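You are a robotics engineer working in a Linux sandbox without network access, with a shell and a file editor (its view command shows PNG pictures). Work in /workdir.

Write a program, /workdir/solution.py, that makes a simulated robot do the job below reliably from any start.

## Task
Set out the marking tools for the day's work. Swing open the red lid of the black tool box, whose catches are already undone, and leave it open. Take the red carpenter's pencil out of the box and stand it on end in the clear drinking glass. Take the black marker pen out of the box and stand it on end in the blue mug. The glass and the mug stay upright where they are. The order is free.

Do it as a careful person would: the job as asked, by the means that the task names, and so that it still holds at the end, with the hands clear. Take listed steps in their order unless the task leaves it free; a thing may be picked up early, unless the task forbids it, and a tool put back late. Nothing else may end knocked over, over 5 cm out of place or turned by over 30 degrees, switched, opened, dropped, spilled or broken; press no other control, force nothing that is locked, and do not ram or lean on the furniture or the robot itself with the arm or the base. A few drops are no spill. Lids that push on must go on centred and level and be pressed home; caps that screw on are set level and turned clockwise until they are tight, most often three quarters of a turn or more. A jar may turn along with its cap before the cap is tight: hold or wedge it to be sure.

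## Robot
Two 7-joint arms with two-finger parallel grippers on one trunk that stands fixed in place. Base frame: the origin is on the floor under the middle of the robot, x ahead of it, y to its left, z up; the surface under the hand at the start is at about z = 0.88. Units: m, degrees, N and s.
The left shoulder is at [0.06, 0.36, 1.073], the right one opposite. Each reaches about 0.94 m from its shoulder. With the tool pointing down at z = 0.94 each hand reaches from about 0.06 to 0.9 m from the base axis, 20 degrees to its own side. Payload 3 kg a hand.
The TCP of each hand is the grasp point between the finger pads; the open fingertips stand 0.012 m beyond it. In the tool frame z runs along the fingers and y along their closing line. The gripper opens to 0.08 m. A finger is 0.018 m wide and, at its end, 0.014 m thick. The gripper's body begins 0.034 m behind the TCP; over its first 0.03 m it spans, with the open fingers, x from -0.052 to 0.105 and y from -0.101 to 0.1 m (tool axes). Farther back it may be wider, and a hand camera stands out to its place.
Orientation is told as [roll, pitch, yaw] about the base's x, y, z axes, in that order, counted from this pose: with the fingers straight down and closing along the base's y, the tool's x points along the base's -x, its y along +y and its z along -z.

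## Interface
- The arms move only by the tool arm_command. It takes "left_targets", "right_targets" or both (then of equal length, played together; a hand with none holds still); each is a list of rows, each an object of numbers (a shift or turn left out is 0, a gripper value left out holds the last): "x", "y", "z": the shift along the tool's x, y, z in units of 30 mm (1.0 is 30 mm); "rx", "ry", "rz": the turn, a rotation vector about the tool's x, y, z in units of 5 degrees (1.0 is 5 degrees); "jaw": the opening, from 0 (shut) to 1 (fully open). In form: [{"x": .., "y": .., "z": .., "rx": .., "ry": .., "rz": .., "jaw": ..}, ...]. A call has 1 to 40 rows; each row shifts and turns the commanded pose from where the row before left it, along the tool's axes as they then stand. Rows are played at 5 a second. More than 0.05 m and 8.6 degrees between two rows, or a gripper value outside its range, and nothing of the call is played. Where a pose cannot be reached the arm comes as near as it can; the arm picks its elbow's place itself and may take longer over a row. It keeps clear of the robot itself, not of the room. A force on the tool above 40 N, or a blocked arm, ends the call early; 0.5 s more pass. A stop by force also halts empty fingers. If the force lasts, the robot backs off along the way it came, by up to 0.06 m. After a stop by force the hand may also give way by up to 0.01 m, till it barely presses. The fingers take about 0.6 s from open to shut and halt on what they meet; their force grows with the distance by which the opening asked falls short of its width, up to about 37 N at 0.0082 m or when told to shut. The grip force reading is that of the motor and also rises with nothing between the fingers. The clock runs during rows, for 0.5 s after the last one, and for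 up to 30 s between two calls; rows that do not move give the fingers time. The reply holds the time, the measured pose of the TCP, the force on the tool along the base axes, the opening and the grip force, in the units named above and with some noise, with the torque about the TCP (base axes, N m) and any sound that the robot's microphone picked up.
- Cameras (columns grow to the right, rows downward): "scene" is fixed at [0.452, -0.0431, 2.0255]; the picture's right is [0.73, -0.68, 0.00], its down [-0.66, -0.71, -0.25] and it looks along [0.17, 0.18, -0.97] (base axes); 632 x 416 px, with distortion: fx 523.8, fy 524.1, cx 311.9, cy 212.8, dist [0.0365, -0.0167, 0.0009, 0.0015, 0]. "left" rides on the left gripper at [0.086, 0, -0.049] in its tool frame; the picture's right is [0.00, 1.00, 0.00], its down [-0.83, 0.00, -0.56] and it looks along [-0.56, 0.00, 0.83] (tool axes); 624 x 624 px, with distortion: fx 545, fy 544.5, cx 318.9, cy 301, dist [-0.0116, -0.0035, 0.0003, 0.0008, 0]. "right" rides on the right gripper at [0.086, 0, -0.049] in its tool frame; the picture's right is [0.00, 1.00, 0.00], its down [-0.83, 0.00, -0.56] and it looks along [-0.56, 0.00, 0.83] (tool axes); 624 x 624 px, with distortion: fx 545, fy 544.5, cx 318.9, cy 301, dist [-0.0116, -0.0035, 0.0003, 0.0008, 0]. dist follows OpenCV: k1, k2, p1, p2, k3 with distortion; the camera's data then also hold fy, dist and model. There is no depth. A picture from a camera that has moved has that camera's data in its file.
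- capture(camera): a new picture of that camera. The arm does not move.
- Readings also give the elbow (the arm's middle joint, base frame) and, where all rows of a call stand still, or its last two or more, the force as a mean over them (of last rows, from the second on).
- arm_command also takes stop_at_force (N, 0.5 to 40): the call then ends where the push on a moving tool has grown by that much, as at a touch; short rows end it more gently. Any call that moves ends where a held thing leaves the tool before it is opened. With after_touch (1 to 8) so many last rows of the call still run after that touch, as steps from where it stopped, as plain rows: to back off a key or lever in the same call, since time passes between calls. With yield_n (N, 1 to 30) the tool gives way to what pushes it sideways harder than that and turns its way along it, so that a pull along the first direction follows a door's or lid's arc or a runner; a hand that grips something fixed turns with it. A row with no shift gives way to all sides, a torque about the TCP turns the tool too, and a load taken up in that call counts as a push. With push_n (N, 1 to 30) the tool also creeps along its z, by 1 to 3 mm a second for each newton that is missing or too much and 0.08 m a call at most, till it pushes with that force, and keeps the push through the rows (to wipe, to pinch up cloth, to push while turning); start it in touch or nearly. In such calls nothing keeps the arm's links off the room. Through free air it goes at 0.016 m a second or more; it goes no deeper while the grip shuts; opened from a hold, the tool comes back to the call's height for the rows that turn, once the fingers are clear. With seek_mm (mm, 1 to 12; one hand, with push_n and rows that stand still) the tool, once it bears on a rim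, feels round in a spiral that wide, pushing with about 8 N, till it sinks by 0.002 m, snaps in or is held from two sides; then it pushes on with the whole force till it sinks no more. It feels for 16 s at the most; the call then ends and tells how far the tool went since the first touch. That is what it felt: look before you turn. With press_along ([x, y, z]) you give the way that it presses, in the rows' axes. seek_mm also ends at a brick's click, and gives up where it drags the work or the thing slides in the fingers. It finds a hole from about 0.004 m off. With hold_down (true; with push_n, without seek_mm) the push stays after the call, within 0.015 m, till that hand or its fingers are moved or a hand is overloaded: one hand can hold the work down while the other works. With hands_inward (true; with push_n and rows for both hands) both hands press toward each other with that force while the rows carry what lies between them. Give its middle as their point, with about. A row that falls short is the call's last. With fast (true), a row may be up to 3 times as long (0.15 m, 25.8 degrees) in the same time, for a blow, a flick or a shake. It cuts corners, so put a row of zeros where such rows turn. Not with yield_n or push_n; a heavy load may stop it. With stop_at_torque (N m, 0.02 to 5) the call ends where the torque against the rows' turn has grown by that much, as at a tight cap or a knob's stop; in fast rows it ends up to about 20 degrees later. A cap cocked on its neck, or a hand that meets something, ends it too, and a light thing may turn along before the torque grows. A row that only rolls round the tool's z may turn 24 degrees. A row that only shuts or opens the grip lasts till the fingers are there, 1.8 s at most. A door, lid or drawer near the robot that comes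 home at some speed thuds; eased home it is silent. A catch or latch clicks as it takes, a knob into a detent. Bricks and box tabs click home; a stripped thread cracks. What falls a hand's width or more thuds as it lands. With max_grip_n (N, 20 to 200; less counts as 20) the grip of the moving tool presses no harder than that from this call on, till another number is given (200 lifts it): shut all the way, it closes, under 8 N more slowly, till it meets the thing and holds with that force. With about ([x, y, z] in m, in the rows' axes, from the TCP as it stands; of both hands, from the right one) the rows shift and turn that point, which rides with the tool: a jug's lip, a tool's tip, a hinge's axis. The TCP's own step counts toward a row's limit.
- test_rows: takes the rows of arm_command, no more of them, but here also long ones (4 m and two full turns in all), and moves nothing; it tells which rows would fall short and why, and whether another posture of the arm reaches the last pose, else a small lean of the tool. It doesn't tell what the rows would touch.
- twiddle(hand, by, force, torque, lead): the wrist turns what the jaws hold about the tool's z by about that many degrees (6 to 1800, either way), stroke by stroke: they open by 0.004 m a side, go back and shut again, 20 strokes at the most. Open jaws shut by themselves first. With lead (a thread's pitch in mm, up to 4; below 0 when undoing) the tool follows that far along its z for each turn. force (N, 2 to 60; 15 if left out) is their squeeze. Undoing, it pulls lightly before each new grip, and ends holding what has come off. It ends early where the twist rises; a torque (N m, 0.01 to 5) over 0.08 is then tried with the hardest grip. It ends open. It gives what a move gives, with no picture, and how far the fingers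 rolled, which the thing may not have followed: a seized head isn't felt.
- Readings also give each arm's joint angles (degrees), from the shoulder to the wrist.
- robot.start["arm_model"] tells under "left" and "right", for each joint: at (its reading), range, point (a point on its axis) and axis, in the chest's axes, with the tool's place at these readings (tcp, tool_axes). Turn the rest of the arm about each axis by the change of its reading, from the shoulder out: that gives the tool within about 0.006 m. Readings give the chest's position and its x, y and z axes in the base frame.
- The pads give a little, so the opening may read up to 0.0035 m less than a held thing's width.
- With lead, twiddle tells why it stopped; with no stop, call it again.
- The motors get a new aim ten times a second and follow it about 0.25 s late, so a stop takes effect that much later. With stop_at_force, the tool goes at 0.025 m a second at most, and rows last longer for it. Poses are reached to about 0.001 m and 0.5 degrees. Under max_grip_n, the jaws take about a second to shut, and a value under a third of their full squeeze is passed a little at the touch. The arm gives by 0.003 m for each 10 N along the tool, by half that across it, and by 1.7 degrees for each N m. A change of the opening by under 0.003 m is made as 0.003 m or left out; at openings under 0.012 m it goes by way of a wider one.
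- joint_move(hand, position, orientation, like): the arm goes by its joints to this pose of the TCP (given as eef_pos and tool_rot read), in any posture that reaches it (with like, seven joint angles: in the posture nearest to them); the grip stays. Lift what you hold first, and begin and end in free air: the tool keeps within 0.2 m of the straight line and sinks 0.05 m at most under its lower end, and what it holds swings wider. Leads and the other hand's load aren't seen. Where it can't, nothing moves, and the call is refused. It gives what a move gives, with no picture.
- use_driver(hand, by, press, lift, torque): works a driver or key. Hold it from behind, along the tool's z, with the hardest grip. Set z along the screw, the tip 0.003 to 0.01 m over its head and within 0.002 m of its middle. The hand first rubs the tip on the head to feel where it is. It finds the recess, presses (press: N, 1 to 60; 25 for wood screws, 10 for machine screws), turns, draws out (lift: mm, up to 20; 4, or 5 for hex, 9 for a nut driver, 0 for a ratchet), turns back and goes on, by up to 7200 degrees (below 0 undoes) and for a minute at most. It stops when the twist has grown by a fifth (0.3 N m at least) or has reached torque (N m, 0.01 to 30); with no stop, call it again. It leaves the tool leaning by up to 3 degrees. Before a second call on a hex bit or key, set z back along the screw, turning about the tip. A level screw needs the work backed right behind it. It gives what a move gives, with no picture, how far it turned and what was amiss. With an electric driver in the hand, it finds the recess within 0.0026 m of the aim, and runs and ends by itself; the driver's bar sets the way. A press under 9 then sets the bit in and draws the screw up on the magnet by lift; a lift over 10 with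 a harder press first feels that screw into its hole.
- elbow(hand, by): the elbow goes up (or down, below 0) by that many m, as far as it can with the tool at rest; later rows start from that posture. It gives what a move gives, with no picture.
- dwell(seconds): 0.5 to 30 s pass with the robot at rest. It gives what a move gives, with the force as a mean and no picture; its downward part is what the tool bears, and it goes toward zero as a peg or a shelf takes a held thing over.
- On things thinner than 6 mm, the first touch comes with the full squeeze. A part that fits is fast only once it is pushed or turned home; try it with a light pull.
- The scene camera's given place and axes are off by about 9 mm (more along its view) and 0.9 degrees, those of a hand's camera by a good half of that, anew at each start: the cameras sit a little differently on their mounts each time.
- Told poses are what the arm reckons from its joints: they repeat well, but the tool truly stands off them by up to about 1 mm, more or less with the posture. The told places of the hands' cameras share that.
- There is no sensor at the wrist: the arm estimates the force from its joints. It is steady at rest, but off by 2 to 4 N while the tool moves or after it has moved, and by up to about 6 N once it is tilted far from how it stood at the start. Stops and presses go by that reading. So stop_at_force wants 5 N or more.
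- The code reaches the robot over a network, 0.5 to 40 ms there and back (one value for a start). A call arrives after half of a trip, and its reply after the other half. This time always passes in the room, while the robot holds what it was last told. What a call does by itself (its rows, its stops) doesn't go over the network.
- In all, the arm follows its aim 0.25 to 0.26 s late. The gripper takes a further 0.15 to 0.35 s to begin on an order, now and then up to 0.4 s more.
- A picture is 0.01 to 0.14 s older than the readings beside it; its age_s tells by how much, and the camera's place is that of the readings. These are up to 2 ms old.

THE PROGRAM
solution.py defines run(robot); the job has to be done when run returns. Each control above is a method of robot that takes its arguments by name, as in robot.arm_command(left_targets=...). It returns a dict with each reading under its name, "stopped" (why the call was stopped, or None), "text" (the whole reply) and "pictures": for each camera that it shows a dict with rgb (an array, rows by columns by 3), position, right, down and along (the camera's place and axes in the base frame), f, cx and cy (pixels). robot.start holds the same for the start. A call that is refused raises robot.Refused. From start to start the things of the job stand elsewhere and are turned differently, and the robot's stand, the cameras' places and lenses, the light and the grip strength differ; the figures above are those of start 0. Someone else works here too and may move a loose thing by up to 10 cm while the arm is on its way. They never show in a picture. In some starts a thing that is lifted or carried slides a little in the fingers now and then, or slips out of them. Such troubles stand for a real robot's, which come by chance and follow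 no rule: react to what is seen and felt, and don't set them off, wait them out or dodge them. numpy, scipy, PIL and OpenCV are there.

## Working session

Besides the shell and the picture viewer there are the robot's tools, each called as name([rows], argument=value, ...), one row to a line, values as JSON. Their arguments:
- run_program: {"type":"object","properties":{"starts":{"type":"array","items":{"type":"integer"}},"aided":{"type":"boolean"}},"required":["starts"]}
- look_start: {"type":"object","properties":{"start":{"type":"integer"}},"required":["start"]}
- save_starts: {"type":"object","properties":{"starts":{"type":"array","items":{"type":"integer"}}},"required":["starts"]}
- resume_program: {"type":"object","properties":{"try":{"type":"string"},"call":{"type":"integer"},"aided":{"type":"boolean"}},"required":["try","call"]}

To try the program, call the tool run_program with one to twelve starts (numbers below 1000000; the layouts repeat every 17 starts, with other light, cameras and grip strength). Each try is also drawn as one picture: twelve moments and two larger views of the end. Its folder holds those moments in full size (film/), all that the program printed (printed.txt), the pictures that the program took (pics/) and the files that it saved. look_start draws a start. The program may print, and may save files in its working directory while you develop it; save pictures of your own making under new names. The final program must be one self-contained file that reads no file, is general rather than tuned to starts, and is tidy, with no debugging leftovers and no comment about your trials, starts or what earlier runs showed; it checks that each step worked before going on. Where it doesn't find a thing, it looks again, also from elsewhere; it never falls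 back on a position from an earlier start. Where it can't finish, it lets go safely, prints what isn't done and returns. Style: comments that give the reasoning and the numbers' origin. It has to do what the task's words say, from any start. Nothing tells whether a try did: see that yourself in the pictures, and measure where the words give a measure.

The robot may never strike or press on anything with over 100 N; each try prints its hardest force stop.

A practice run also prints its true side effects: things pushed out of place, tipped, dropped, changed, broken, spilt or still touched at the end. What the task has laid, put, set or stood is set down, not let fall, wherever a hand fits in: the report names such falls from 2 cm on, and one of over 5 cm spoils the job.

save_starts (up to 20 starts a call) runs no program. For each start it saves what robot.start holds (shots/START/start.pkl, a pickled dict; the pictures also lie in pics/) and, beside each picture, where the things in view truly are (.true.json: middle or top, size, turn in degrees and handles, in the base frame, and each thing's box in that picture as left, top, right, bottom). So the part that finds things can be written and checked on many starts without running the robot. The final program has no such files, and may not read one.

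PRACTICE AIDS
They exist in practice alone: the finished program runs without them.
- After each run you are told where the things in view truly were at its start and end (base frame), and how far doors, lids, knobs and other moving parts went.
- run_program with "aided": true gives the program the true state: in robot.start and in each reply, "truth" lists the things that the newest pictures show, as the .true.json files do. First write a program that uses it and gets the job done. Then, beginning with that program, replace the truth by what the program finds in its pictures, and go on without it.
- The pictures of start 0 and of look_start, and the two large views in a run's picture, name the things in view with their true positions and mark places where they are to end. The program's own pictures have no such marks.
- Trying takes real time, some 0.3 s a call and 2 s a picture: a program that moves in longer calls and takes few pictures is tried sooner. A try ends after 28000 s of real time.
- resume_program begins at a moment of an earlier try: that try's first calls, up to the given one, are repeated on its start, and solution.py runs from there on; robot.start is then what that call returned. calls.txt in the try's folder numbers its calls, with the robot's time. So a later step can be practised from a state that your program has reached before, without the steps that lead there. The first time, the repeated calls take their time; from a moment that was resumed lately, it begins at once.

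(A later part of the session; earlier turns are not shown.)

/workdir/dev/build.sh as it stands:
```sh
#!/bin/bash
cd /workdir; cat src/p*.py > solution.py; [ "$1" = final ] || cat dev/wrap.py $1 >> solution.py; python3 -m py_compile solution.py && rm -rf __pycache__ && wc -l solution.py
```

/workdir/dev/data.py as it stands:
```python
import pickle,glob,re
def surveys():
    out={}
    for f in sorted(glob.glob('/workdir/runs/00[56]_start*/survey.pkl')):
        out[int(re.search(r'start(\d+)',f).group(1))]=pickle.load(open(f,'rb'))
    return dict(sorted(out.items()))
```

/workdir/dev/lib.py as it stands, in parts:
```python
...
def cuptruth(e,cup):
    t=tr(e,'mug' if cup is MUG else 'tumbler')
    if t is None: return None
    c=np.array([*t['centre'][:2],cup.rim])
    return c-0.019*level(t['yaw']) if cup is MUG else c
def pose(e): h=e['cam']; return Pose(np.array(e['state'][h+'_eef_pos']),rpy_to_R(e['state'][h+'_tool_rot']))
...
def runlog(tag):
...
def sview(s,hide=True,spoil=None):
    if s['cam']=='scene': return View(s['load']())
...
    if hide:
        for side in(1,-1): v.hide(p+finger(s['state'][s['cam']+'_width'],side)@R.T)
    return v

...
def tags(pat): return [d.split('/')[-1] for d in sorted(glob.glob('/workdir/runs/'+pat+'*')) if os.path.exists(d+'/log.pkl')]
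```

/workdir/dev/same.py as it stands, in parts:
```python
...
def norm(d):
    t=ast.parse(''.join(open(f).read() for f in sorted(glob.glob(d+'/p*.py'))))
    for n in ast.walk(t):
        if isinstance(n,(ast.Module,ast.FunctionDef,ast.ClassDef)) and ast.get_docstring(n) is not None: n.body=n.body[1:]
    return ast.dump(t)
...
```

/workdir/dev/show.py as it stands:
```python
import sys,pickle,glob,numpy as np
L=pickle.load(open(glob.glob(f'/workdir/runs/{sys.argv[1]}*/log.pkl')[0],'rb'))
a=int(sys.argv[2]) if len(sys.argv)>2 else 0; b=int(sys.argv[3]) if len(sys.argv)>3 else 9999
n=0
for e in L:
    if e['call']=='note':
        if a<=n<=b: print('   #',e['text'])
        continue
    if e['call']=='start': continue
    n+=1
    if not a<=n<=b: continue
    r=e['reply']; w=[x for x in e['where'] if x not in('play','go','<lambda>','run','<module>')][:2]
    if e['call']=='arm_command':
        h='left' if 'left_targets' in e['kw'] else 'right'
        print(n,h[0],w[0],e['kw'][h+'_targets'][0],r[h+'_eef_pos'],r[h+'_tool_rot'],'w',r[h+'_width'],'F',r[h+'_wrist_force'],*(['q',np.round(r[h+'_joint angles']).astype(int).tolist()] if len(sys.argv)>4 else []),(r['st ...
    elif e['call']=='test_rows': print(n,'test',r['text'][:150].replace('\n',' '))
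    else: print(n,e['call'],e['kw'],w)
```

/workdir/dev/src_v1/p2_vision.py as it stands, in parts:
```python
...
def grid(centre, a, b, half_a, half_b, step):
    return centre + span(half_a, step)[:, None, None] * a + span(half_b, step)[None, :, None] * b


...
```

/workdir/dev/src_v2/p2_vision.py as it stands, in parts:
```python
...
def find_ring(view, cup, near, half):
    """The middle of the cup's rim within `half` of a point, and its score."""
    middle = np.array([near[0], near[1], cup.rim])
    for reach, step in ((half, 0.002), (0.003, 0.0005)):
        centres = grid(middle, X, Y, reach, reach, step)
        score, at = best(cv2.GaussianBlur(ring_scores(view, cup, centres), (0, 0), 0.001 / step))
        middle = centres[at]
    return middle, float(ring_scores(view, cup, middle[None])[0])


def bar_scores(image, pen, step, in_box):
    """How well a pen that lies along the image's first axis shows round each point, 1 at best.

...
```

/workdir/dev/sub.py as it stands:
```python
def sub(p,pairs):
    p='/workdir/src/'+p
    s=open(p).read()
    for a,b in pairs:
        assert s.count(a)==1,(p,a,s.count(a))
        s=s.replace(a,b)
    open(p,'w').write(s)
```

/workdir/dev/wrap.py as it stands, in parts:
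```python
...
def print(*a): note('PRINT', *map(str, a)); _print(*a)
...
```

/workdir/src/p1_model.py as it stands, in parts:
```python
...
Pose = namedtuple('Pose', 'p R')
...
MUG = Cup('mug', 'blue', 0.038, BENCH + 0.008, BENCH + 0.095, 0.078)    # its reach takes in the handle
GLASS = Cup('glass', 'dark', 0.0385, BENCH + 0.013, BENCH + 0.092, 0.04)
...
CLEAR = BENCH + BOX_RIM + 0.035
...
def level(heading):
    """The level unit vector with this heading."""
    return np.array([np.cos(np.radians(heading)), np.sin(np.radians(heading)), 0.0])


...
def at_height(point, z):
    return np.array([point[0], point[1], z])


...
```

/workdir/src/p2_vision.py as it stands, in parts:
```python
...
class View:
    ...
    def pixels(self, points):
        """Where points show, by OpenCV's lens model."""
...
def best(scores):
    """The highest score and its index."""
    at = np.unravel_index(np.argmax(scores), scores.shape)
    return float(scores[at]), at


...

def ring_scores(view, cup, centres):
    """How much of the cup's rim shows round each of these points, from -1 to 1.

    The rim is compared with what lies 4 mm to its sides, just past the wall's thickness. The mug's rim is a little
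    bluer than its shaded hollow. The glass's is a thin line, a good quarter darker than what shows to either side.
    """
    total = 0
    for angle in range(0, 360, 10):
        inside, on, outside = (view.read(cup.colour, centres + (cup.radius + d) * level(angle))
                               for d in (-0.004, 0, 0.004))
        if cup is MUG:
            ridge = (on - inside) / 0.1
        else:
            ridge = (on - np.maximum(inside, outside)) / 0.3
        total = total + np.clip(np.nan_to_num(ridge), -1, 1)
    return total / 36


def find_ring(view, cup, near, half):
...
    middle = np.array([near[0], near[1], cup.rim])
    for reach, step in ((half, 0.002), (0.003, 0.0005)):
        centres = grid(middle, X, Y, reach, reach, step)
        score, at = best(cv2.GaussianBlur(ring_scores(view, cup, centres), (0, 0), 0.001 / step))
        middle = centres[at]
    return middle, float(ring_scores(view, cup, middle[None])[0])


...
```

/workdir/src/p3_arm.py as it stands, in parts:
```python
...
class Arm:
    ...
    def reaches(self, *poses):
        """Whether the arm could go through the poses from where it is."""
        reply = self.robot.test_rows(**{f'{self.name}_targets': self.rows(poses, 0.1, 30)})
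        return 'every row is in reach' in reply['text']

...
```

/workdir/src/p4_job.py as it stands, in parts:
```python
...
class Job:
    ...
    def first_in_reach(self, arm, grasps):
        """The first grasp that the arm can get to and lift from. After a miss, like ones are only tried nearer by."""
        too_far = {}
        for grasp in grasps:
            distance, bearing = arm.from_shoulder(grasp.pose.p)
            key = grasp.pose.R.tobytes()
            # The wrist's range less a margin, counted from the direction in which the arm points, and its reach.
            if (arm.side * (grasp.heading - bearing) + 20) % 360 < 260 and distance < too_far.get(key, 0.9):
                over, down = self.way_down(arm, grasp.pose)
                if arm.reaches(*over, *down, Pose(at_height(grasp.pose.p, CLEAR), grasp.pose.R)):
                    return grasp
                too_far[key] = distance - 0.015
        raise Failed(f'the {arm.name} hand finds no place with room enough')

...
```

```bash
cd /workdir/dev; ls ../runs/022_start61/pics | head -12; cat lib.py | head -50; cat t26.py
```

```text
000_left.json
000_left.png
000_right.json
000_right.png
000_scene.json
000_scene.png
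007_left.json
007_left.png
011_right.json
011_right.png
013_left.json
013_left.png
import sys,types,glob,pickle,time,numpy as np,cv2
src=''.join(open(f).read() for f in sorted(glob.glob('/workdir/src/p*.py')))
sol=types.ModuleType('sol'); sys.modules['sol']=sol; exec(compile(src,'sol','exec'),sol.__dict__)
from sol import *
from data import surveys
from base import rpy_to_R
np.set_printoptions(precision=1,suppress=True,linewidth=220)
def tr(e,n):
    for t in e['truth']:
        if t['name']==n: return t
def cuptruth(e,cup):
    t=tr(e,'mug' if cup is MUG else 'tumbler')
    if t is None: return None
    c=np.array([*t['centre'][:2],cup.rim])
    return c-0.019*level(t['yaw']) if cup is MUG else c
def pose(e): h=e['cam']; return Pose(np.array(e['state'][h+'_eef_pos']),rpy_to_R(e['state'][h+'_tool_rot']))
_sh=pickle.load(open('/workdir/dev/shift.pkl','rb'))
def view(k,e):
    if e['cam']=='scene': return View(e['pic'])
    return View(e['pic'],pose(e).R@_sh[k,e['cam']])
import json,os
_cal=pickle.load(open('/workdir/dev/cal.pkl','rb')) if os.path.exists('/workdir/dev/cal.pkl') else {}
def runlog(tag):
    d=glob.glob(f'/workdir/runs/{tag}*')[0]; L=pickle.load(open(d+'/log.pkl','rb'))
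    files=[f for f in sorted(glob.glob(d+'/pics/*.png')) if not f.split('/')[-1].startswith('000_')]
    from vis import load
    state={}; shots=[]; shift={}; known={}; gains={}
    for e in L:
        if e['call']=='note': continue
        r=e['reply']
        for t in r.get('truth',[]): known[t['name']]=t
        if e['call']=='capture':
            f=files[len(shots)]; cam=e['kw']['camera']; assert f.endswith(cam+'.png'),(f,cam)
            shots.append(dict(file=f,cam=cam,where=e['where'],state=dict(state),truth=r.get('truth',[]),known=dict(known),load=(lambda f=f: load(f))))
        else: state.update(r)
    for s in shots:
        if 'calibrate' in s['where']:
            key=s['file']
            if key not in _cal: _cal[key]=camera_shift(s['load'](),pose(s)); pickle.dump(_cal,open('/workdir/dev/cal.pkl','wb'))
            shift[s['cam']]=_cal[key][0]; gains[s['cam']]=colour_gains(s['load'](),pose(s),shift[s['cam']])
        s['gains']=gains.get(s['cam'],np.ones(3))
        s['shift']=shift.get(s['cam'],np.zeros(3))
    return L,shots
def sview(s,hide=True,spoil=None):
    if s['cam']=='scene': return View(s['load']())
    p,R=pose(s); v=View(spoil(s['load']()) if spoil else s['load'](),R@s['shift'],s['gains'])
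    if hide:
        for side in(1,-1): v.hide(p+finger(s['state'][s['cam']+'_width'],side)@R.T)
    return v

from lib import *
cv2.setNumThreads(0)
import multiprocessing as mp
S=[]; CS=[]
for tag in tags('01[2456]'):
    L,shots=runlog(tag); seen=set()
    for s in shots:
        if s['cam']!='scene' and abs(pose(s).p[2]-1.33)<.01 and 'calibrate' not in s['where'] and s['cam'] not in seen:
            seen.add(s['cam']); S.append((tag,s))
from lib import _cal
print('cal scores',np.sort([v[1] for v in _cal.values()])[:6]*100)
def job(i):
    tag,s=S[i]; out=[]
    for sp in(None,spoiler(1.3,4),spoiler(0,5,.55),spoiler(0,0,1.4)):
        v=sview(s,spoil=sp); row=[]
        for cup in(MUG,GLASS):
            c,sc=find_ring(v,cup,v.origin,.32); t=cuptruth({'truth':list(s['known'].values())},cup)
            mine=(cup is MUG)==(s['cam']=='right')
            ok=t is not None and np.linalg.norm(c-t)<.015
            row.append((sc if ok else -1) if mine else (0 if ok else sc))
        out.append(row)
    return out
with mp.Pool(2) as p: R=np.array(p.map(job,range(len(S))))*100
right=np.array([s['cam']=='right' for _,s in S])
for k,n in enumerate(('plain','blur','dark','bright')):
    print(n,'mug true',np.sort(R[right,k,0])[:6],'false',R[~right,k,0].max().round(),'| glass true',np.sort(R[~right,k,1])[:6],'false',np.sort(R[right,k,1])[-3:])
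```

```bash
cd /workdir/dev; python3 - <<'E'
from lib import *
L,shots=runlog('022_start61')
s=[s for s in shots if 'survey' in s['where']][0]; v=sview(s); print(s['file'],s['shift']*1e3,s['gains']*100)
c,sc=find_ring(v,GLASS,v.origin,.32); t=cuptruth({'truth':list(s['known'].values())},GLASS); print(c*1e3,t*1e3,sc)
im=s['load']()['rgb'][...,::-1].copy()
u=v.pixels(c[None])[0].astype(int); crop=cv2.resize(im[max(u[1]-80,0):u[1]+80,max(u[0]-80,0):u[0]+80],(624,624),interpolation=cv2.INTER_CUBIC)
cv2.imwrite('/workdir/view/m.png',np.hstack([im,crop]))
E
```

```text
/workdir/runs/022_start61/pics/013_left.png [  7.7  -0.3 -14.1] [101.6 100.  100.1]
[614.9 372.5 972. ] [619. 373. 972.] 0.5720821022987366
```

View /workdir/view/m.png

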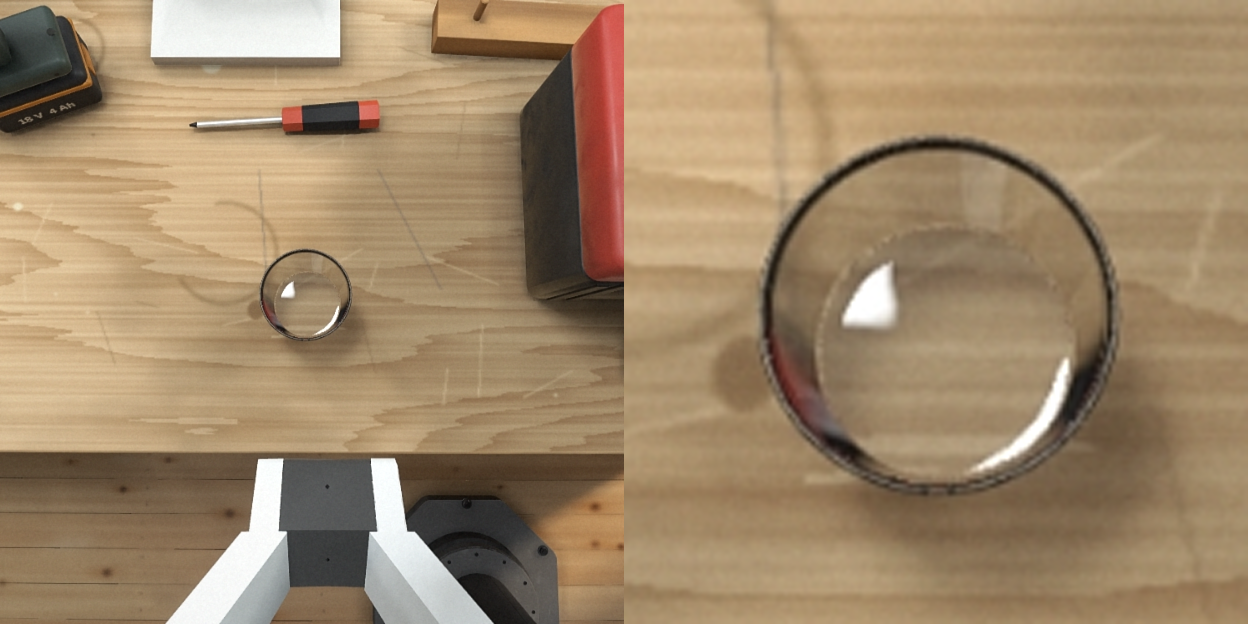

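```bash
cd /workdir/dev; ls ../runs/*/pics -d | wc -l; cat > t31.py <<'E'
from lib import *
for tag in ['021_start59','021_start60','022_start59','022_start61','022_start62','022_start63']:
    L,shots=runlog(tag); seen=0
    for s in shots:
        if s['cam']!='left' or not ('locate_cup' in s['where'] or 'stand' in s['where']): continue
        t=cuptruth({'truth':list(s['known'].values())},GLASS); v=sview(s)
        row=[find_ring(v,GLASS._replace(radius=r),t,.012)[1] for r in np.arange(.0365,.0406,.0005)]
        if max(row)>.4: print(tag,s['where'][1][:6],round(pose(s).p[2],2),(np.array(row)*100).round().astype(int))
E
timeout 300 python3 t31.py
```

```text
6
021_start59 survey 1.33 [ 13  31  75  94 100 100  95  76  28]
021_start59 survey 1.33 [ 12  32  73  94  99 100  95  76  29]
021_start59 stand 1.2 [ 16  28  69  89  99 100  96  73  31]
021_start59 survey 1.33 [ 12  31  75  93 100 100  94  76  28]
021_start59 survey 1.33 [  8  32  73  95 100 100  91  70  26]
021_start60 survey 1.33 [57 67 74 79 70 41 11 -5 -7]
021_start60 survey 1.33 [63 67 75 83 67 48 14 -4 -7]
021_start60 stand 1.19 [23 15 11 70 83 84 82 78 59]
021_start60 survey 1.33 [38 43 50 55 56 49 40 28 17]
021_start60 stand 1.19 [23 23 25 80 93 92 89 82 53]
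021_start60 survey 1.33 [46 51 52 51 46 41 36 28 21]
021_start60 stand 1.2 [23 16 16 69 90 91 84 79 58]
022_start59 survey 1.33 [14 35 76 95 94 94 87 61 26]
022_start59 survey 1.33 [  9  36  75  94 100 100  93  70  24]
022_start59 stand 1.19 [17 35 71 88 93 94 82 54 15]
022_start59 <genex 1.21 [19 38 72 89 92 91 84 59 13]
022_start59 stand 1.2 [26 45 71 71 80 77 62 21 14]
022_start59 stand 1.15 [15 43 68 76 85 84 67 33 10]
022_start59 stand 1.07 [22 25 62 81 94 94 94 67 25]
022_start61 survey 1.33 [50 72 80 68 58 41 18  5  5]
022_start61 survey 1.33 [50 72 79 71 59 44 21 -1  6]
022_start61 stand 1.2 [23 49 75 84 76 76 55 15 12]
022_start61 <genex 1.21 [32 49 72 77 74 72 56 20 15]
022_start61 stand 1.2 [ 6 43 68 79 90 91 81 46 19]
022_start61 stand 1.15 [ 8 23 64 74 86 93 91 51 19]
022_start61 stand 1.07 [26 27 62 79 94 94 94 66 32]
022_start62 survey 1.33 [12 41 72 85 87 83 68 42 14]
022_start62 survey 1.33 [13 45 77 84 86 83 68 36 13]
022_start62 stand 1.19 [17 13 23 55 71 75 75 70 53]
022_start62 <genex 1.21 [29 16 24 62 75 75 74 67 49]
022_start62 stand 1.2 [ 6 19 59 68 78 83 71 39 20]
022_start62 stand 1.15 [14 14 52 76 87 92 89 70 24]
022_start62 stand 1.07 [26 19 43 73 85 86 87 70 37]
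022_start63 survey 1.33 [21 39 72 86 92 90 81 56  7]
022_start63 survey 1.33 [20 32 66 84 90 90 80 51  2]
022_start63 stand 1.2 [18 33 71 89 91 91 84 60 22]
022_start63 <genex 1.21 [19 41 73 87 91 91 85 53 16]
022_start63 stand 1.2 [13 36 69 81 88 82 62 27  8]
022_start63 stand 1.15 [16 39 65 82 89 88 73 33 10]
022_start63 stand 1.07 [18 22 62 83 94 94 95 73 36]
```

```bash
cd /workdir/dev; python3 - <<'E'
from sub import sub
sub('p2_vision.py',[
('''def ring_scores(view, cup, centres):
''','''def ring_scores(view, cup, centres, radius):
'''),
('''centres + (cup.radius + d) * level(angle))
                               for d in (-0.004, 0, 0.004))
''','''centres + (radius + d) * level(angle)) for d in (-0.004, 0, 0.004))
'''),
('''    """The middle of the cup's rim within `half` of a point, and its score. 2 mm steps can't miss the wall."""
    middle = np.array([near[0], near[1], cup.rim])
    for reach, step in ((half, 0.002), (0.003, 0.0005)):
        centres = grid(middle, X, Y, reach, reach, step)
        score, at = best(cv2.GaussianBlur(ring_scores(view, cup, centres), (0, 0), 0.001 / step))
        middle = centres[at]
    return middle, float(ring_scores(view, cup, middle[None])[0])
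''','''    """The middle of the cup's rim within `half` of a point, and its score."""
    def search(middle, reach, step, radius):
        centres = grid(middle, X, Y, reach, reach, step)
        scores = ring_scores(view, cup, centres, radius)
        _, at = best(cv2.GaussianBlur(scores, (0, 0), 0.001 / step))
        return centres[at], float(scores[at])

    # Steps of 2 mm can't miss the wall. Its inner edge shows best from straight above, its outer one at a slant.
    rough, _ = search(at_height(near, cup.rim), half, 0.002, cup.radius)
    return max((search(rough, 0.003, 0.0005, cup.radius + d) for d in (-0.001, 0, 0.001)), key=lambda fit: fit[1])
''')])
E
awk 'length>120{print FILENAME": "FNR": "length}' ../src/*.py
cat > t32.py <<'E'
from lib import *
import sys
R={}
for tag in [t for p in sys.argv[1:] for t in tags(p)]:
    L,shots=runlog(tag); seen=set()
    for s in shots:
        if s['cam']=='scene': continue
        kind='stand' if 'stand' in s['where'] else 'survey' if 'locate_cup' in s['where'] and pose(s).p[2]>1.3 else None
        if not kind or (kind=='survey' and s['cam'] in seen): continue
        seen.add(s['cam']); v=sview(s)
        for cup in (MUG,GLASS):
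            t=cuptruth({'truth':list(s['known'].values())},cup); mine=(cup is MUG)==(s['cam']=='right')
            if kind=='stand' and (not mine or np.linalg.norm((pose(s).p-t)[:2])>.04): continue
            c,sc=find_ring(v,cup,*((v.origin,.32) if kind=='survey' else (t,.03)))
            R.setdefault((kind,cup.name,mine),[]).append((sc,np.linalg.norm(c-t)*1e3 if mine else 0))
for k,v in sorted(R.items()):
    v=np.array(v); print(k,len(v),'score',np.sort(v[:,0]*100)[:4].round() if k[2] else np.sort(v[:,0]*100)[-4:].round(),'err max',v[:,1].max().round(1))
E
timeout 500 python3 t32.py 021 022
```

```text
('stand', 'glass', True) 12 score [78. 80. 85. 85.] err max 4.7
('stand', 'mug', True) 15 score [71. 72. 73. 75.] err max 4.9
('survey', 'glass', False) 6 score [15. 15. 18. 19.] err max 0.0
('survey', 'glass', True) 6 score [72. 81. 87. 92.] err max 6.7
('survey', 'mug', False) 6 score [16. 19. 23. 23.] err max 0.0
('survey', 'mug', True) 6 score [95. 96. 97. 97.] err max 5.3
```

```bash
cd /workdir; dev/build.sh
```

```text
1154 solution.py
```

run_program(starts=[64,65,66,67,68,69,70,71,72,73,74,75], aided=true)

```text
start 64: the program ran to its end; ended at 224 s after 117 calls; force stops 0; side effects: none; picture: runs/023_start64/film.png
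truly, at the start (base frame, m): tool box lid middle [0.777, 0.0, 1.044], turned to -0.0 degrees (shut 0.0, open 105.0); tumbler middle [0.655, 0.514, 0.926], turned 161.0 degrees; mug middle [0.709, -0.276, 0.927], turned -158.0 degrees
truly, at the end (base frame, m): tool box lid middle [0.951, 0.007, 1.099], turned to 105.0 degrees (shut 0.0, open 105.0); carpenter pencil middle [0.657, 0.511, 0.967], turned -104.0 degrees; tumbler middle [0.655, 0.514, 0.926], turned 161.0 degrees; marker pen middle [0.726, -0.268, 0.947], turned 135.0 degrees; mug middle [0.709, -0.276, 0.927], turned -158.0 degrees
truly, parts that move: tool box lid turns from 0 (shut) to 105 (open) degrees: -0 at the start, -0 to 105 on the way, 105 at the end; left tool box catch turns from 0 (shut) to 100 (open) degrees: 100 at the start, 100 to 100 on the way, 100 at the end; right tool box catch turns from 0 (shut) to 100 (open) degrees: 100 at the start, 100 to 100 on the way, 100 at the end; dowel slides from 0 (shut) to 14 (open) mm: 0 at the start, 0 to 0 on the way, 0 at the end; bench drill chuck turns from 0 (shut) to 360 (open) degrees: -0 at the start, -0 to -0 on the way, -0 at the end; first old screw head turns from 0 (shut) to 360 (open) degrees: 0 at the start, 0 to 0 on the way, 0 at the end; bench impact driver chuck turns from 0 (shut) to 360 (open) degrees: -0 at the start, -0 to -0 on the way, -0 at the end; bench impact driver trigger slides from 0 (shut) to 7 (open) mm: -0 at the start, -0 to -0 on the way, -0 at the end
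The lid is open and both pens stand in their cups.

start 65: the program ran to its end; ended at 275 s after 135 calls; force stops 0; side effects: none; picture: runs/023_start65/film.png
truly, at the start (base frame, m): tool box lid middle [0.727, 0.05, 1.044], turned to -0.0 degrees (shut 0.0, open 105.0); tumbler middle [0.543, 0.276, 0.926], turned -101.0 degrees; mug middle [0.532, -0.345, 0.927], turned -99.0 degrees; left tool box catch middle [0.602, 0.162, 0.96], turned to 100.0 degrees (shut 0.0, open 100.0); right tool box catch middle [0.602, -0.062, 0.96], turned to 100.0 degrees (shut 0.0, open 100.0)
truly, at the end (base frame, m): tool box lid middle [0.903, 0.043, 1.099], turned to 105.0 degrees (shut 0.0, open 105.0); carpenter pencil middle [0.543, 0.302, 0.965], turned -93.0 degrees; tumbler middle [0.543, 0.276, 0.926], turned -101.0 degrees; marker pen middle [0.532, -0.328, 0.947], turned 0.0 degrees; mug middle [0.532, -0.345, 0.927], turned -99.0 degrees; left tool box catch middle [0.603, 0.155, 0.96], turned to 100.0 degrees (shut 0.0, open 100.0); bench drill chuck middle [0.9, -0.367, 1.096], turned to -0.0 degrees (shut 0.0, open 360.0)
truly, parts that move: tool box lid turns from 0 (shut) to 105 (open) degrees: -0 at the start, -0 to 105 on the way, 105 at the end; left tool box catch turns from 0 (shut) to 100 (open) degrees: 100 at the start, 100 to 100 on the way, 100 at the end; right tool box catch turns from 0 (shut) to 100 (open) degrees: 100 at the start, 100 to 100 on the way, 100 at the end; bench drill direction switch slides from -4 (shut) to 4 (open) mm: 4 at the start, 4 to 4 on the way, 4 at the end; bench drill chuck turns from 0 (shut) to 360 (open) degrees: -0 at the start, -0 to -0 on the way, -0 at the end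; first old screw head turns from 0 (shut) to 360 (open) degrees: 0 at the start, 0 to 0 on the way, 0 at the end; dowel slides from 0 (shut) to 14 (open) mm: 0 at the start, 0 to 0 on the way, 0 at the end
the fingers came up without the pencil
The lid is open and both pens stand in their cups.

start 66: the program ran to its end; ended at 228 s after 117 calls; force stops 0; side effects: none; picture: runs/023_start66/film.png
truly, at the start (base frame, m): tool box lid middle [0.727, 0.05, 1.044], turned to -0.0 degrees (shut 0.0, open 105.0); tumbler middle [0.656, 0.554, 0.926], turned 102.0 degrees; mug middle [0.672, -0.445, 0.927], turned 62.0 degrees
truly, at the end (base frame, m): tool box lid middle [0.902, 0.054, 1.099], turned to 105.0 degrees (shut 0.0, open 105.0); carpenter pencil middle [0.653, 0.557, 0.967], turned 180.0 degrees; tumbler middle [0.656, 0.554, 0.926], turned 102.0 degrees; marker pen middle [0.661, -0.46, 0.947], turned -135.0 degrees; mug middle [0.672, -0.445, 0.927], turned 62.0 degrees; left tool box catch middle [0.602, 0.165, 0.96], turned to 100.0 degrees (shut 0.0, open 100.0); bench drill chuck middle [0.9, -0.367, 1.096], turned to -0.0 degrees (shut 0.0, open 360.0)
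truly, parts that move: tool box lid turns from 0 (shut) to 105 (open) degrees: -0 at the start, -0 to 105 on the way, 105 at the end; left tool box catch turns from 0 (shut) to 100 (open) degrees: 100 at the start, 100 to 100 on the way, 100 at the end; bench drill chuck turns from 0 (shut) to 360 (open) degrees: -0 at the start, -0 to -0 on the way, -0 at the end; right tool box catch turns from 0 (shut) to 100 (open) degrees: 100 at the start, 100 to 100 on the way, 100 at the end; dowel slides from 0 (shut) to 14 (open) mm: 0 at the start, 0 to 0 on the way, 0 at the end; first old screw head turns from 0 (shut) to 360 (open) degrees: 0 at the start, 0 to 0 on the way, 0 at the end; cam lock turns from 0 (shut) to 180 (open) degrees: 0 at the start, 0 to 0 on the way, 0 at the end; bench drill direction switch slides from -4 (shut) to 4 (open) mm: 4 at the start, 4 to 4 on the way, 4 at the end
The lid is open and both pens stand in their cups.

start 67: the program ran to its end; ended at 226 s after 117 calls; force stops 0; side effects: none; picture: runs/023_start67/film.png
truly, at the start (base frame, m): tool box lid middle [0.727, -0.05, 1.044], turned to -0.0 degrees (shut 0.0, open 105.0); tumbler middle [0.602, 0.401, 0.926], turned 109.0 degrees; mug middle [0.553, -0.378, 0.927], turned 136.0 degrees
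truly, at the end (base frame, m): tool box lid middle [0.902, -0.054, 1.099], turned to 105.0 degrees (shut 0.0, open 105.0); carpenter pencil middle [0.604, 0.399, 0.967], turned -107.0 degrees; tumbler middle [0.602, 0.401, 0.926], turned 109.0 degrees; marker pen middle [0.565, -0.387, 0.947], turned 135.0 degrees; mug middle [0.553, -0.378, 0.927], turned 136.0 degrees; right tool box catch middle [0.603, -0.167, 0.96], turned to 100.0 degrees (shut 0.0, open 100.0)
truly, parts that move: tool box lid turns from 0 (shut) to 105 (open) degrees: -0 at the start, -0 to 105 on the way, 105 at the end; right tool box catch turns from 0 (shut) to 100 (open) degrees: 100 at the start, 100 to 100 on the way, 100 at the end; left tool box catch turns from 0 (shut) to 100 (open) degrees: 100 at the start, 100 to 100 on the way, 100 at the end; bench drill chuck turns from 0 (shut) to 360 (open) degrees: -0 at the start, -0 to -0 on the way, -0 at the end; first old screw head turns from 0 (shut) to 360 (open) degrees: 0 at the start, 0 to 0 on the way, 0 at the end; bench drill trigger slides from 0 (shut) to 7 (open) mm: -0 at the start, -0 to -0 on the way, -0 at the end; bench drill direction switch slides from -4 (shut) to 4 (open) mm: 4 at the start, 4 to 4 on the way, 4 at the end; dowel slides from 0 (shut) to 14 (open) mm: 0 at the start, 0 to 0 on the way, 0 at the end
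The lid is open and both pens stand in their cups.

start 68: the program ran to its end; ended at 222 s after 117 calls; force stops 0; side effects: none; picture: runs/023_start68/film.png
truly, at the start (base frame, m): tool box lid middle [0.727, 0.1, 1.044], turned to -0.0 degrees (shut 0.0, open 105.0); tumbler middle [0.6, 0.432, 0.926], turned 143.0 degrees; mug middle [0.639, -0.284, 0.927], turned 168.0 degrees; right tool box catch middle [0.602, -0.012, 0.96], turned to 100.0 degrees (shut 0.0, open 100.0); left tool box catch middle [0.602, 0.212, 0.96], turned to 100.0 degrees (shut 0.0, open 100.0)
truly, at the end (base frame, m): tool box lid middle [0.902, 0.105, 1.099], turned to 105.0 degrees (shut 0.0, open 105.0); carpenter pencil middle [0.596, 0.431, 0.967], turned 90.0 degrees; tumbler middle [0.6, 0.432, 0.926], turned 143.0 degrees; marker pen middle [0.658, -0.291, 0.947], turned 132.0 degrees; mug middle [0.639, -0.284, 0.927], turned 168.0 degrees; left tool box catch middle [0.602, 0.217, 0.96], turned to 100.0 degrees (shut 0.0, open 100.0); bench drill direction switch middle [0.868, -0.394, 1.067], slid to 0.004 (shut -0.004, open 0.004); bench drill chuck middle [0.9, -0.317, 1.096], turned to -0.0 degrees (shut 0.0, open 360.0); bench drill middle [0.869, -0.401, 1.032], turned 70.0 degrees
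truly, parts that move: tool box lid turns from 0 (shut) to 105 (open) degrees: -0 at the start, -0 to 105 on the way, 105 at the end; right tool box catch turns from 0 (shut) to 100 (open) degrees: 100 at the start, 100 to 100 on the way, 100 at the end; left tool box catch turns from 0 (shut) to 100 (open) degrees: 100 at the start, 100 to 100 on the way, 100 at the end; bench drill direction switch slides from -4 (shut) to 4 (open) mm: 4 at the start, 4 to 4 on the way, 4 at the end; bench drill chuck turns from 0 (shut) to 360 (open) degrees: -0 at the start, -0 to -0 on the way, -0 at the end; dowel slides from 0 (shut) to 14 (open) mm: 0 at the start, 0 to 0 on the way, 0 at the end; first old screw head turns from 0 (shut) to 360 (open) degrees: 0 at the start, 0 to 0 on the way, 0 at the end; bench drill trigger slides from 0 (shut) to 7 (open) mm: -0 at the start, -0 to -0 on the way, -0 at the end
The lid is open and both pens stand in their cups.

start 69: the program ran to its end; ended at 230 s after 117 calls; force stops 0; side effects: none; picture: runs/023_start69/film.png
truly, at the start (base frame, m): tool box lid middle [0.727, 0.05, 1.044], turned to -0.0 degrees (shut 0.0, open 105.0); tumbler middle [0.691, 0.548, 0.926], turned 8.0 degrees; mug middle [0.684, -0.451, 0.927], turned 45.0 degrees; left tool box catch middle [0.602, 0.162, 0.96], turned to 100.0 degrees (shut 0.0, open 100.0)
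truly, at the end (base frame, m): tool box lid middle [0.902, 0.058, 1.099], turned to 105.0 degrees (shut 0.0, open 105.0); carpenter pencil middle [0.687, 0.546, 0.967], turned 180.0 degrees; tumbler middle [0.691, 0.548, 0.926], turned 8.0 degrees; marker pen middle [0.672, -0.466, 0.947], turned 90.0 degrees; mug middle [0.684, -0.451, 0.927], turned 45.0 degrees; left tool box catch middle [0.602, 0.169, 0.96], turned to 100.0 degrees (shut 0.0, open 100.0); bench drill chuck middle [0.9, -0.367, 1.096], turned to -0.0 degrees (shut 0.0, open 360.0)
truly, parts that move: tool box lid turns from 0 (shut) to 105 (open) degrees: -0 at the start, -0 to 105 on the way, 105 at the end; left tool box catch turns from 0 (shut) to 100 (open) degrees: 100 at the start, 100 to 100 on the way, 100 at the end; bench drill chuck turns from 0 (shut) to 360 (open) degrees: -0 at the start, -0 to -0 on the way, -0 at the end; right tool box catch turns from 0 (shut) to 100 (open) degrees: 100 at the start, 100 to 100 on the way, 100 at the end; dowel slides from 0 (shut) to 14 (open) mm: 0 at the start, 0 to 0 on the way, 0 at the end; first old screw head turns from 0 (shut) to 360 (open) degrees: 0 at the start, 0 to 0 on the way, 0 at the end; bench drill direction switch slides from -4 (shut) to 4 (open) mm: 4 at the start, 4 to 4 on the way, 4 at the end; bench drill trigger slides from 0 (shut) to 7 (open) mm: -0 at the start, -0 to -0 on the way, -0 at the end
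The lid is open and both pens stand in their cups.

start 70: the program ran to its end; ended at 305 s after 157 calls; force stops 0; side effects: none; picture: runs/023_start70/film.png
truly, at the start (base frame, m): tool box lid middle [0.727, 0.05, 1.044], turned to -0.0 degrees (shut 0.0, open 105.0); tumbler middle [0.567, 0.582, 0.926], turned 64.0 degrees; mug middle [0.692, -0.323, 0.927], turned 35.0 degrees; right tool box catch middle [0.602, -0.062, 0.96], turned to 100.0 degrees (shut 0.0, open 100.0)
truly, at the end (base frame, m): tool box lid middle [0.902, 0.059, 1.099], turned to 105.0 degrees (shut 0.0, open 105.0); carpenter pencil middle [0.562, 0.584, 0.967], turned -164.0 degrees; tumbler middle [0.567, 0.582, 0.926], turned 64.0 degrees; marker pen middle [0.677, -0.333, 0.947], turned 0.0 degrees; mug middle [0.692, -0.323, 0.927], turned 35.0 degrees; left tool box catch middle [0.602, 0.172, 0.96], turned to 100.0 degrees (shut 0.0, open 100.0); bench drill chuck middle [0.9, -0.367, 1.096], turned to -0.0 degrees (shut 0.0, open 360.0)
truly, parts that move: tool box lid turns from 0 (shut) to 105 (open) degrees: -0 at the start, -0 to 105 on the way, 105 at the end; right tool box catch turns from 0 (shut) to 100 (open) degrees: 100 at the start, 100 to 100 on the way, 100 at the end; left tool box catch turns from 0 (shut) to 100 (open) degrees: 100 at the start, 100 to 100 on the way, 100 at the end; bench drill direction switch slides from -4 (shut) to 4 (open) mm: 4 at the start, 4 to 4 on the way, 4 at the end; bench drill chuck turns from 0 (shut) to 360 (open) degrees: -0 at the start, -0 to -0 on the way, -0 at the end; dowel slides from 0 (shut) to 14 (open) mm: 0 at the start, 0 to 0 on the way, 0 at the end; first old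 screw head turns from 0 (shut) to 360 (open) degrees: 0 at the start, 0 to 0 on the way, 0 at the end; bench drill trigger slides from 0 (shut) to 7 (open) mm: -0 at the start, -0 to -0 on the way, -0 at the end
the fingers came up without the marker
the fingers came up without the marker
The lid is open and both pens stand in their cups.

start 71: the program ran to its end; ended at 270 s after 135 calls; force stops 0; side effects: none; picture: runs/023_start71/film.png
truly, at the start (base frame, m): tool box lid middle [0.727, 0.0, 1.044], turned to -0.0 degrees (shut 0.0, open 105.0); tumbler middle [0.525, 0.164, 0.926], turned 143.0 degrees; mug middle [0.717, -0.476, 0.927], turned -45.0 degrees; left tool box catch middle [0.602, 0.112, 0.96], turned to 100.0 degrees (shut 0.0, open 100.0)
truly, at the end (base frame, m): tool box lid middle [0.903, -0.007, 1.099], turned to 105.0 degrees (shut 0.0, open 105.0); carpenter pencil middle [0.524, 0.165, 0.967], turned -180.0 degrees; tumbler middle [0.525, 0.164, 0.926], turned 143.0 degrees; marker pen middle [0.702, -0.463, 0.947], turned -135.0 degrees; mug middle [0.717, -0.476, 0.927], turned -44.0 degrees; bench drill chuck middle [0.9, -0.417, 1.096], turned to -0.0 degrees (shut 0.0, open 360.0); right tool box catch middle [0.603, -0.119, 0.96], turned to 100.0 degrees (shut 0.0, open 100.0); bench drill direction switch middle [0.868, -0.494, 1.067], slid to 0.004 (shut -0.004, open 0.004)
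truly, parts that move: tool box lid turns from 0 (shut) to 105 (open) degrees: -0 at the start, -0 to 105 on the way, 105 at the end; left tool box catch turns from 0 (shut) to 100 (open) degrees: 100 at the start, 100 to 100 on the way, 100 at the end; bench drill chuck turns from 0 (shut) to 360 (open) degrees: -0 at the start, -0 to -0 on the way, -0 at the end; bench drill direction switch slides from -4 (shut) to 4 (open) mm: 4 at the start, 4 to 4 on the way, 4 at the end; right tool box catch turns from 0 (shut) to 100 (open) degrees: 100 at the start, 100 to 100 on the way, 100 at the end; first old screw head turns from 0 (shut) to 360 (open) degrees: 0 at the start, 0 to 0 on the way, 0 at the end; dowel slides from 0 (shut) to 14 (open) mm: 0 at the start, 0 to 0 on the way, 0 at the end
the fingers came up without the marker
The lid is open and both pens stand in their cups.

start 72: the program ran to its end; ended at 223 s after 117 calls; force stops 0; side effects: none; picture: runs/023_start72/film.png
truly, at the start (base frame, m): tool box lid middle [0.777, 0.05, 1.044], turned to -0.0 degrees (shut 0.0, open 105.0); tumbler middle [0.634, 0.505, 0.926], turned -56.0 degrees; mug middle [0.755, -0.366, 0.927], turned -97.0 degrees
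truly, at the end (base frame, m): tool box lid middle [0.952, 0.056, 1.099], turned to 105.0 degrees (shut 0.0, open 105.0); carpenter pencil middle [0.636, 0.506, 0.967], turned 128.0 degrees; tumbler middle [0.634, 0.505, 0.926], turned -56.0 degrees; marker pen middle [0.755, -0.347, 0.947], turned -135.0 degrees; mug middle [0.755, -0.366, 0.927], turned -97.0 degrees; left tool box catch middle [0.652, 0.168, 0.96], turned to 100.0 degrees (shut 0.0, open 100.0)
truly, parts that move: tool box lid turns from 0 (shut) to 105 (open) degrees: -0 at the start, -0 to 105 on the way, 105 at the end; left tool box catch turns from 0 (shut) to 100 (open) degrees: 100 at the start, 100 to 100 on the way, 100 at the end; right tool box catch turns from 0 (shut) to 100 (open) degrees: 100 at the start, 100 to 100 on the way, 100 at the end; dowel slides from 0 (shut) to 14 (open) mm: 0 at the start, 0 to 0 on the way, 0 at the end; cam lock turns from 0 (shut) to 180 (open) degrees: 0 at the start, 0 to 0 on the way, 0 at the end; bench drill chuck turns from 0 (shut) to 360 (open) degrees: -0 at the start, -0 to -0 on the way, -0 at the end; bench drill direction switch slides from -4 (shut) to 4 (open) mm: 4 at the start, 4 to 4 on the way, 4 at the end; bench drill trigger slides from 0 (shut) to 7 (open) mm: -0 at the start, -0 to -0 on the way, -0 at the end
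The lid is open and both pens stand in their cups.

start 73: the program ran to its end; ended at 223 s after 117 calls; force stops 0; side effects: none; picture: runs/023_start73/film.png
truly, at the start (base frame, m): tool box lid middle [0.727, 0.05, 1.044], turned to -0.0 degrees (shut 0.0, open 105.0); tumbler middle [0.652, 0.339, 0.926], turned -65.0 degrees; mug middle [0.664, -0.31, 0.927], turned -21.0 degrees; left tool box catch middle [0.602, 0.162, 0.96], turned to 100.0 degrees (shut 0.0, open 100.0)
truly, at the end (base frame, m): tool box lid middle [0.902, 0.055, 1.099], turned to 105.0 degrees (shut 0.0, open 105.0); carpenter pencil middle [0.651, 0.338, 0.967], turned -176.0 degrees; tumbler middle [0.652, 0.339, 0.926], turned -65.0 degrees; marker pen middle [0.65, -0.304, 0.947], turned 180.0 degrees; mug middle [0.664, -0.31, 0.927], turned -21.0 degrees; left tool box catch middle [0.602, 0.167, 0.96], turned to 100.0 degrees (shut 0.0, open 100.0); bench drill chuck middle [0.9, -0.367, 1.096], turned to -0.0 degrees (shut 0.0, open 360.0)
truly, parts that move: tool box lid turns from 0 (shut) to 105 (open) degrees: -0 at the start, -0 to 105 on the way, 105 at the end; left tool box catch turns from 0 (shut) to 100 (open) degrees: 100 at the start, 100 to 100 on the way, 100 at the end; bench drill chuck turns from 0 (shut) to 360 (open) degrees: -0 at the start, -0 to -0 on the way, -0 at the end; right tool box catch turns from 0 (shut) to 100 (open) degrees: 100 at the start, 100 to 100 on the way, 100 at the end; dowel slides from 0 (shut) to 14 (open) mm: 0 at the start, 0 to 0 on the way, 0 at the end; first old screw head turns from 0 (shut) to 360 (open) degrees: 0 at the start, 0 to 0 on the way, 0 at the end; cam lock turns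 from 0 (shut) to 180 (open) degrees: 0 at the start, 0 to 0 on the way, 0 at the end; bench drill trigger slides from 0 (shut) to 7 (open) mm: -0 at the start, -0 to -0 on the way, -0 at the end
The lid is open and both pens stand in their cups.

start 74: the program ran to its end; ended at 283 s after 160 calls; force stops 0; side effects: none; picture: runs/023_start74/film.png
truly, at the start (base frame, m): tool box lid middle [0.777, 0.05, 1.044], turned to -0.0 degrees (shut 0.0, open 105.0); tumbler middle [0.699, 0.401, 0.926], turned -130.0 degrees; mug middle [0.767, -0.399, 0.927], turned -62.0 degrees
truly, at the end (base frame, m): tool box lid middle [0.953, 0.055, 1.099], turned to 105.0 degrees (shut 0.0, open 105.0); carpenter pencil middle [0.697, 0.404, 0.967], turned -180.0 degrees; tumbler middle [0.699, 0.401, 0.926], turned -130.0 degrees; marker pen middle [0.756, -0.385, 0.947], turned -142.0 degrees; mug middle [0.767, -0.399, 0.927], turned -62.0 degrees; left tool box catch middle [0.652, 0.165, 0.96], turned to 100.0 degrees (shut 0.0, open 100.0)
truly, parts that move: tool box lid turns from 0 (shut) to 105 (open) degrees: -0 at the start, -0 to 105 on the way, 105 at the end; left tool box catch turns from 0 (shut) to 100 (open) degrees: 100 at the start, 100 to 100 on the way, 100 at the end; right tool box catch turns from 0 (shut) to 100 (open) degrees: 100 at the start, 100 to 100 on the way, 100 at the end; dowel slides from 0 (shut) to 14 (open) mm: 0 at the start, 0 to 0 on the way, 0 at the end; bench drill chuck turns from 0 (shut) to 360 (open) degrees: -0 at the start, -0 to -0 on the way, -0 at the end; first old screw head turns from 0 (shut) to 360 (open) degrees: 0 at the start, 0 to 0 on the way, 0 at the end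; bench impact driver chuck turns from 0 (shut) to 360 (open) degrees: -0 at the start, -0 to -0 on the way, -0 at the end; cam lock turns from 0 (shut) to 180 (open) degrees: 0 at the start, 0 to 0 on the way, 0 at the end
the right arm fell short of its pose
The lid is open and both pens stand in their cups.

start 75: the program ran to its end; ended at 272 s after 135 calls; force stops 0; side effects: none; picture: runs/023_start75/film.png
truly, at the start (base frame, m): tool box lid middle [0.727, 0.05, 1.044], turned to -0.0 degrees (shut 0.0, open 105.0); tumbler middle [0.711, 0.462, 0.926], turned 135.0 degrees; mug middle [0.726, -0.473, 0.927], turned 28.0 degrees
truly, at the end (base frame, m): tool box lid middle [0.902, 0.056, 1.099], turned to 105.0 degrees (shut 0.0, open 105.0); carpenter pencil middle [0.712, 0.463, 0.967], turned -15.0 degrees; tumbler middle [0.711, 0.462, 0.926], turned 135.0 degrees; marker pen middle [0.708, -0.48, 0.947], turned -45.0 degrees; mug middle [0.726, -0.473, 0.927], turned 28.0 degrees; left tool box catch middle [0.602, 0.168, 0.96], turned to 100.0 degrees (shut 0.0, open 100.0); bench drill direction switch middle [0.868, -0.444, 1.067], slid to 0.004 (shut -0.004, open 0.004); bench drill chuck middle [0.9, -0.367, 1.096], turned to -0.0 degrees (shut 0.0, open 360.0)
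truly, parts that move: tool box lid turns from 0 (shut) to 105 (open) degrees: -0 at the start, -0 to 105 on the way, 105 at the end; left tool box catch turns from 0 (shut) to 100 (open) degrees: 100 at the start, 100 to 100 on the way, 100 at the end; bench drill direction switch slides from -4 (shut) to 4 (open) mm: 4 at the start, 4 to 4 on the way, 4 at the end; bench drill chuck turns from 0 (shut) to 360 (open) degrees: -0 at the start, -0 to -0 on the way, -0 at the end; right tool box catch turns from 0 (shut) to 100 (open) degrees: 100 at the start, 100 to 100 on the way, 100 at the end; dowel slides from 0 (shut) to 14 (open) mm: 0 at the start, 0 to 0 on the way, 0 at the end; first old screw head turns from 0 (shut) to 360 (open) degrees: 0 at the start, 0 to 0 on the way, 0 at the end; cam lock turns from 0 (shut) to 180 (open) degrees: 0 at the start, 0 to 0 on the way, 0 at the end
the fingers came up without the marker
The lid is open and both pens stand in their cups.
```

```bash
cd /workdir/dev; timeout 100 python3 rep.py 023 | cut -c1-170; python3 show.py 023_start74 0 999 q | grep -B9 -A6 'fell short' | cut -c1-200
```

```text
023_start64 M off 1 z [0.887, 1.007] tilt 90 P off 4 z [0.892, 1.042] tilt 90 
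    44 offer SLIDE M left [-1.3  0.1  9.7]->[-0.9 -0.5 11.8] tilt 59 
    86 lift SLIDE P right [16.  -0.   9.3]->[15.2 -0.2 13.2] tilt 5
023_start65 M off 3 z [0.887, 1.007] tilt 90 P off 26 z [0.904, 1.027] tilt 52 
    82 lower MOVE P [ -4. -57.   8.]->[  15. -123.    8.] yaw 180.0->178.0 tilt 0
023_start66 M off 3 z [0.887, 1.007] tilt 90 P off 4 z [0.892, 1.042] tilt 90
023_start67 M off 5 z [0.887, 1.007] tilt 90 P off 3 z [0.892, 1.042] tilt 90
023_start68 M off 3 z [0.887, 1.007] tilt 90 P off 4 z [0.892, 1.042] tilt 90
023_start69 M off 2 z [0.887, 1.007] tilt 90 P off 4 z [0.892, 1.042] tilt 90
023_start70 M off 1 z [0.887, 1.007] tilt 90 P off 5 z [0.892, 1.042] tilt 90 
    39 lower MOVE M [-11.  56.  10.]->[ -4. 145.  10.] yaw -180.0->175.0 tilt 23 
    61 pick MOVE M [ -4. 145.   9.]->[ -5. 127.  10.] yaw 175.0->175.0 tilt 157
023_start71 M off 1 z [0.887, 1.007] tilt 90 P off 1 z [0.892, 1.042] tilt 90 
    39 lower MOVE M [-10.  45.  10.]->[-8. -7. 10.] yaw -180.0->-180.0 tilt 23
023_start72 M off 2 z [0.887, 1.007] tilt 90 P off 2 z [0.892, 1.042] tilt 90 
    86 lift SLIDE P right [18.8 -0.1  9.2]->[18.4  0.  11.3] tilt 3
023_start73 M off 4 z [0.887, 1.007] tilt 90 P off 1 z [0.892, 1.042] tilt 90
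023_start74 M off 3 z [0.887, 1.007] tilt 90 P off 4 z [0.892, 1.042] tilt 90 
    44 offer SLIDE M left [-1.7  0.2  8.3]->[-0.7 -0.1 13. ] tilt 58 
    130 offer SLIDE P right [11.9 -0.7 13.4]->[11.4 -0.  17.2] tilt 60
023_start75 M off 2 z [0.887, 1.007] tilt 91 P off 1 z [0.892, 1.042] tilt 90 
    39 lower MOVE M [-10.  54.  10.]->[ 37. 117.  10.] yaw -180.0->180.0 tilt 23
79 test every row is in reach
   # grasp right tcp [-0.0228 -0.0473  0.016 ] head -0.4508 skew 0. pitch 90 open 0.04 off -0. tail 0.059
80 r grip 1 [0.7346, -0.001, 1.0805] [0.0, 34.2, 180.0] w 0.04 F [-0.4, -0.4, -1.4] q [31, 25, -2, 92, -28, 35, -131] 
81 r lower 7 [0.7559, 0.0086, 1.0364] [-0.2, 0.1, 179.4] w 0.04 F [-0.3, -0.3, 0.3] q [25, 60, 10, 29, -9, 90, -150] 
82 r ease 15 [0.7621, 0.0008, 0.916] [0.3, -0.1, 179.4] w 0.04 F [0.1, 1.4, -1.5] q [26, 58, 3, 50, -3, 72, -151] 
83 r set_down 13 [0.7616, 0.0008, 0.8967] [0.3, -0.2, 179.4] w 0.04 F [0.7, 0.2, 1.1] q [25, 59, 4, 52, -4, 70, -151] stopped in row 12 (right hand): the force on the tool changed by as much as was as
84 r set_down 1 [0.7614, 0.0012, 0.8978] [0.3, -0.2, 179.4] w 0.04 F [0.2, 0.8, -0.2] q [25, 59, 4, 52, -4, 70, -151] 
85 r grip 1 [0.7614, 0.0012, 0.8979] [0.3, -0.2, 179.4] w 0.0133 F [0.1, 0.8, -0.1] q [25, 59, 4, 52, -4, 70, -151] 
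86 r lift 10 [0.7602, -0.0005, 1.03] [0.3, -0.2, 179.4] w 0.0133 F [0.6, 0.3, -1.4] q [26, 61, 4, 29, -4, 90, -151] 
   # PRINT the right arm fell short of its pose
87 test right hand would fall short: row 2, 3, 4, 5, 6, 7 (row 2: the arm is stretched; short by 0.049 m and 0.0 degrees; no clear posture reaches the last po
88 test right hand would fall short: row 8, 9, 10, 11, 12, 13 (row 8: the arm is stretched; short by 0.063 m and 0.0 degrees; no clear posture reaches the las
89 test right hand would fall short: row 2, 3, 4, 5, 6, 7 (row 2: the arm is stretched; short by 0.048 m and 0.0 degrees; no clear posture reaches the last po
90 test right hand would fall short: row 2, 3, 4, 5, 6, 7 (row 2: the arm is stretched; short by 0.049 m and 0.0 degrees; no clear posture reaches the last po
91 test right hand would fall short: row 8, 9, 10, 11, 12, 13 (row 8: the arm is stretched; short by 0.064 m and 0.0 degrees; no clear posture reaches the las
92 test right hand would fall short: row 7, 8, 9, 10, 11, 12 (row 7: the arm is stretched; short by 0.064 m and 0.0 degrees; no clear posture reaches the last
```

```bash
cd /workdir/dev; python3 - <<'E'
from sub import sub
sub('p4_job.py',[("""                if arm.reaches(*over, *down, Pose(at_height(grasp.pose.p, CLEAR), grasp.pose.R)):
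""","""                lifted = Pose(at_height(grasp.pose.p, CLEAR + 0.02), grasp.pose.R)  # a margin for a stretched arm
                if arm.reaches(*over, *down, lifted):
""")])
E
cd ..; dev/build.sh
```

```text
1155 solution.py
```

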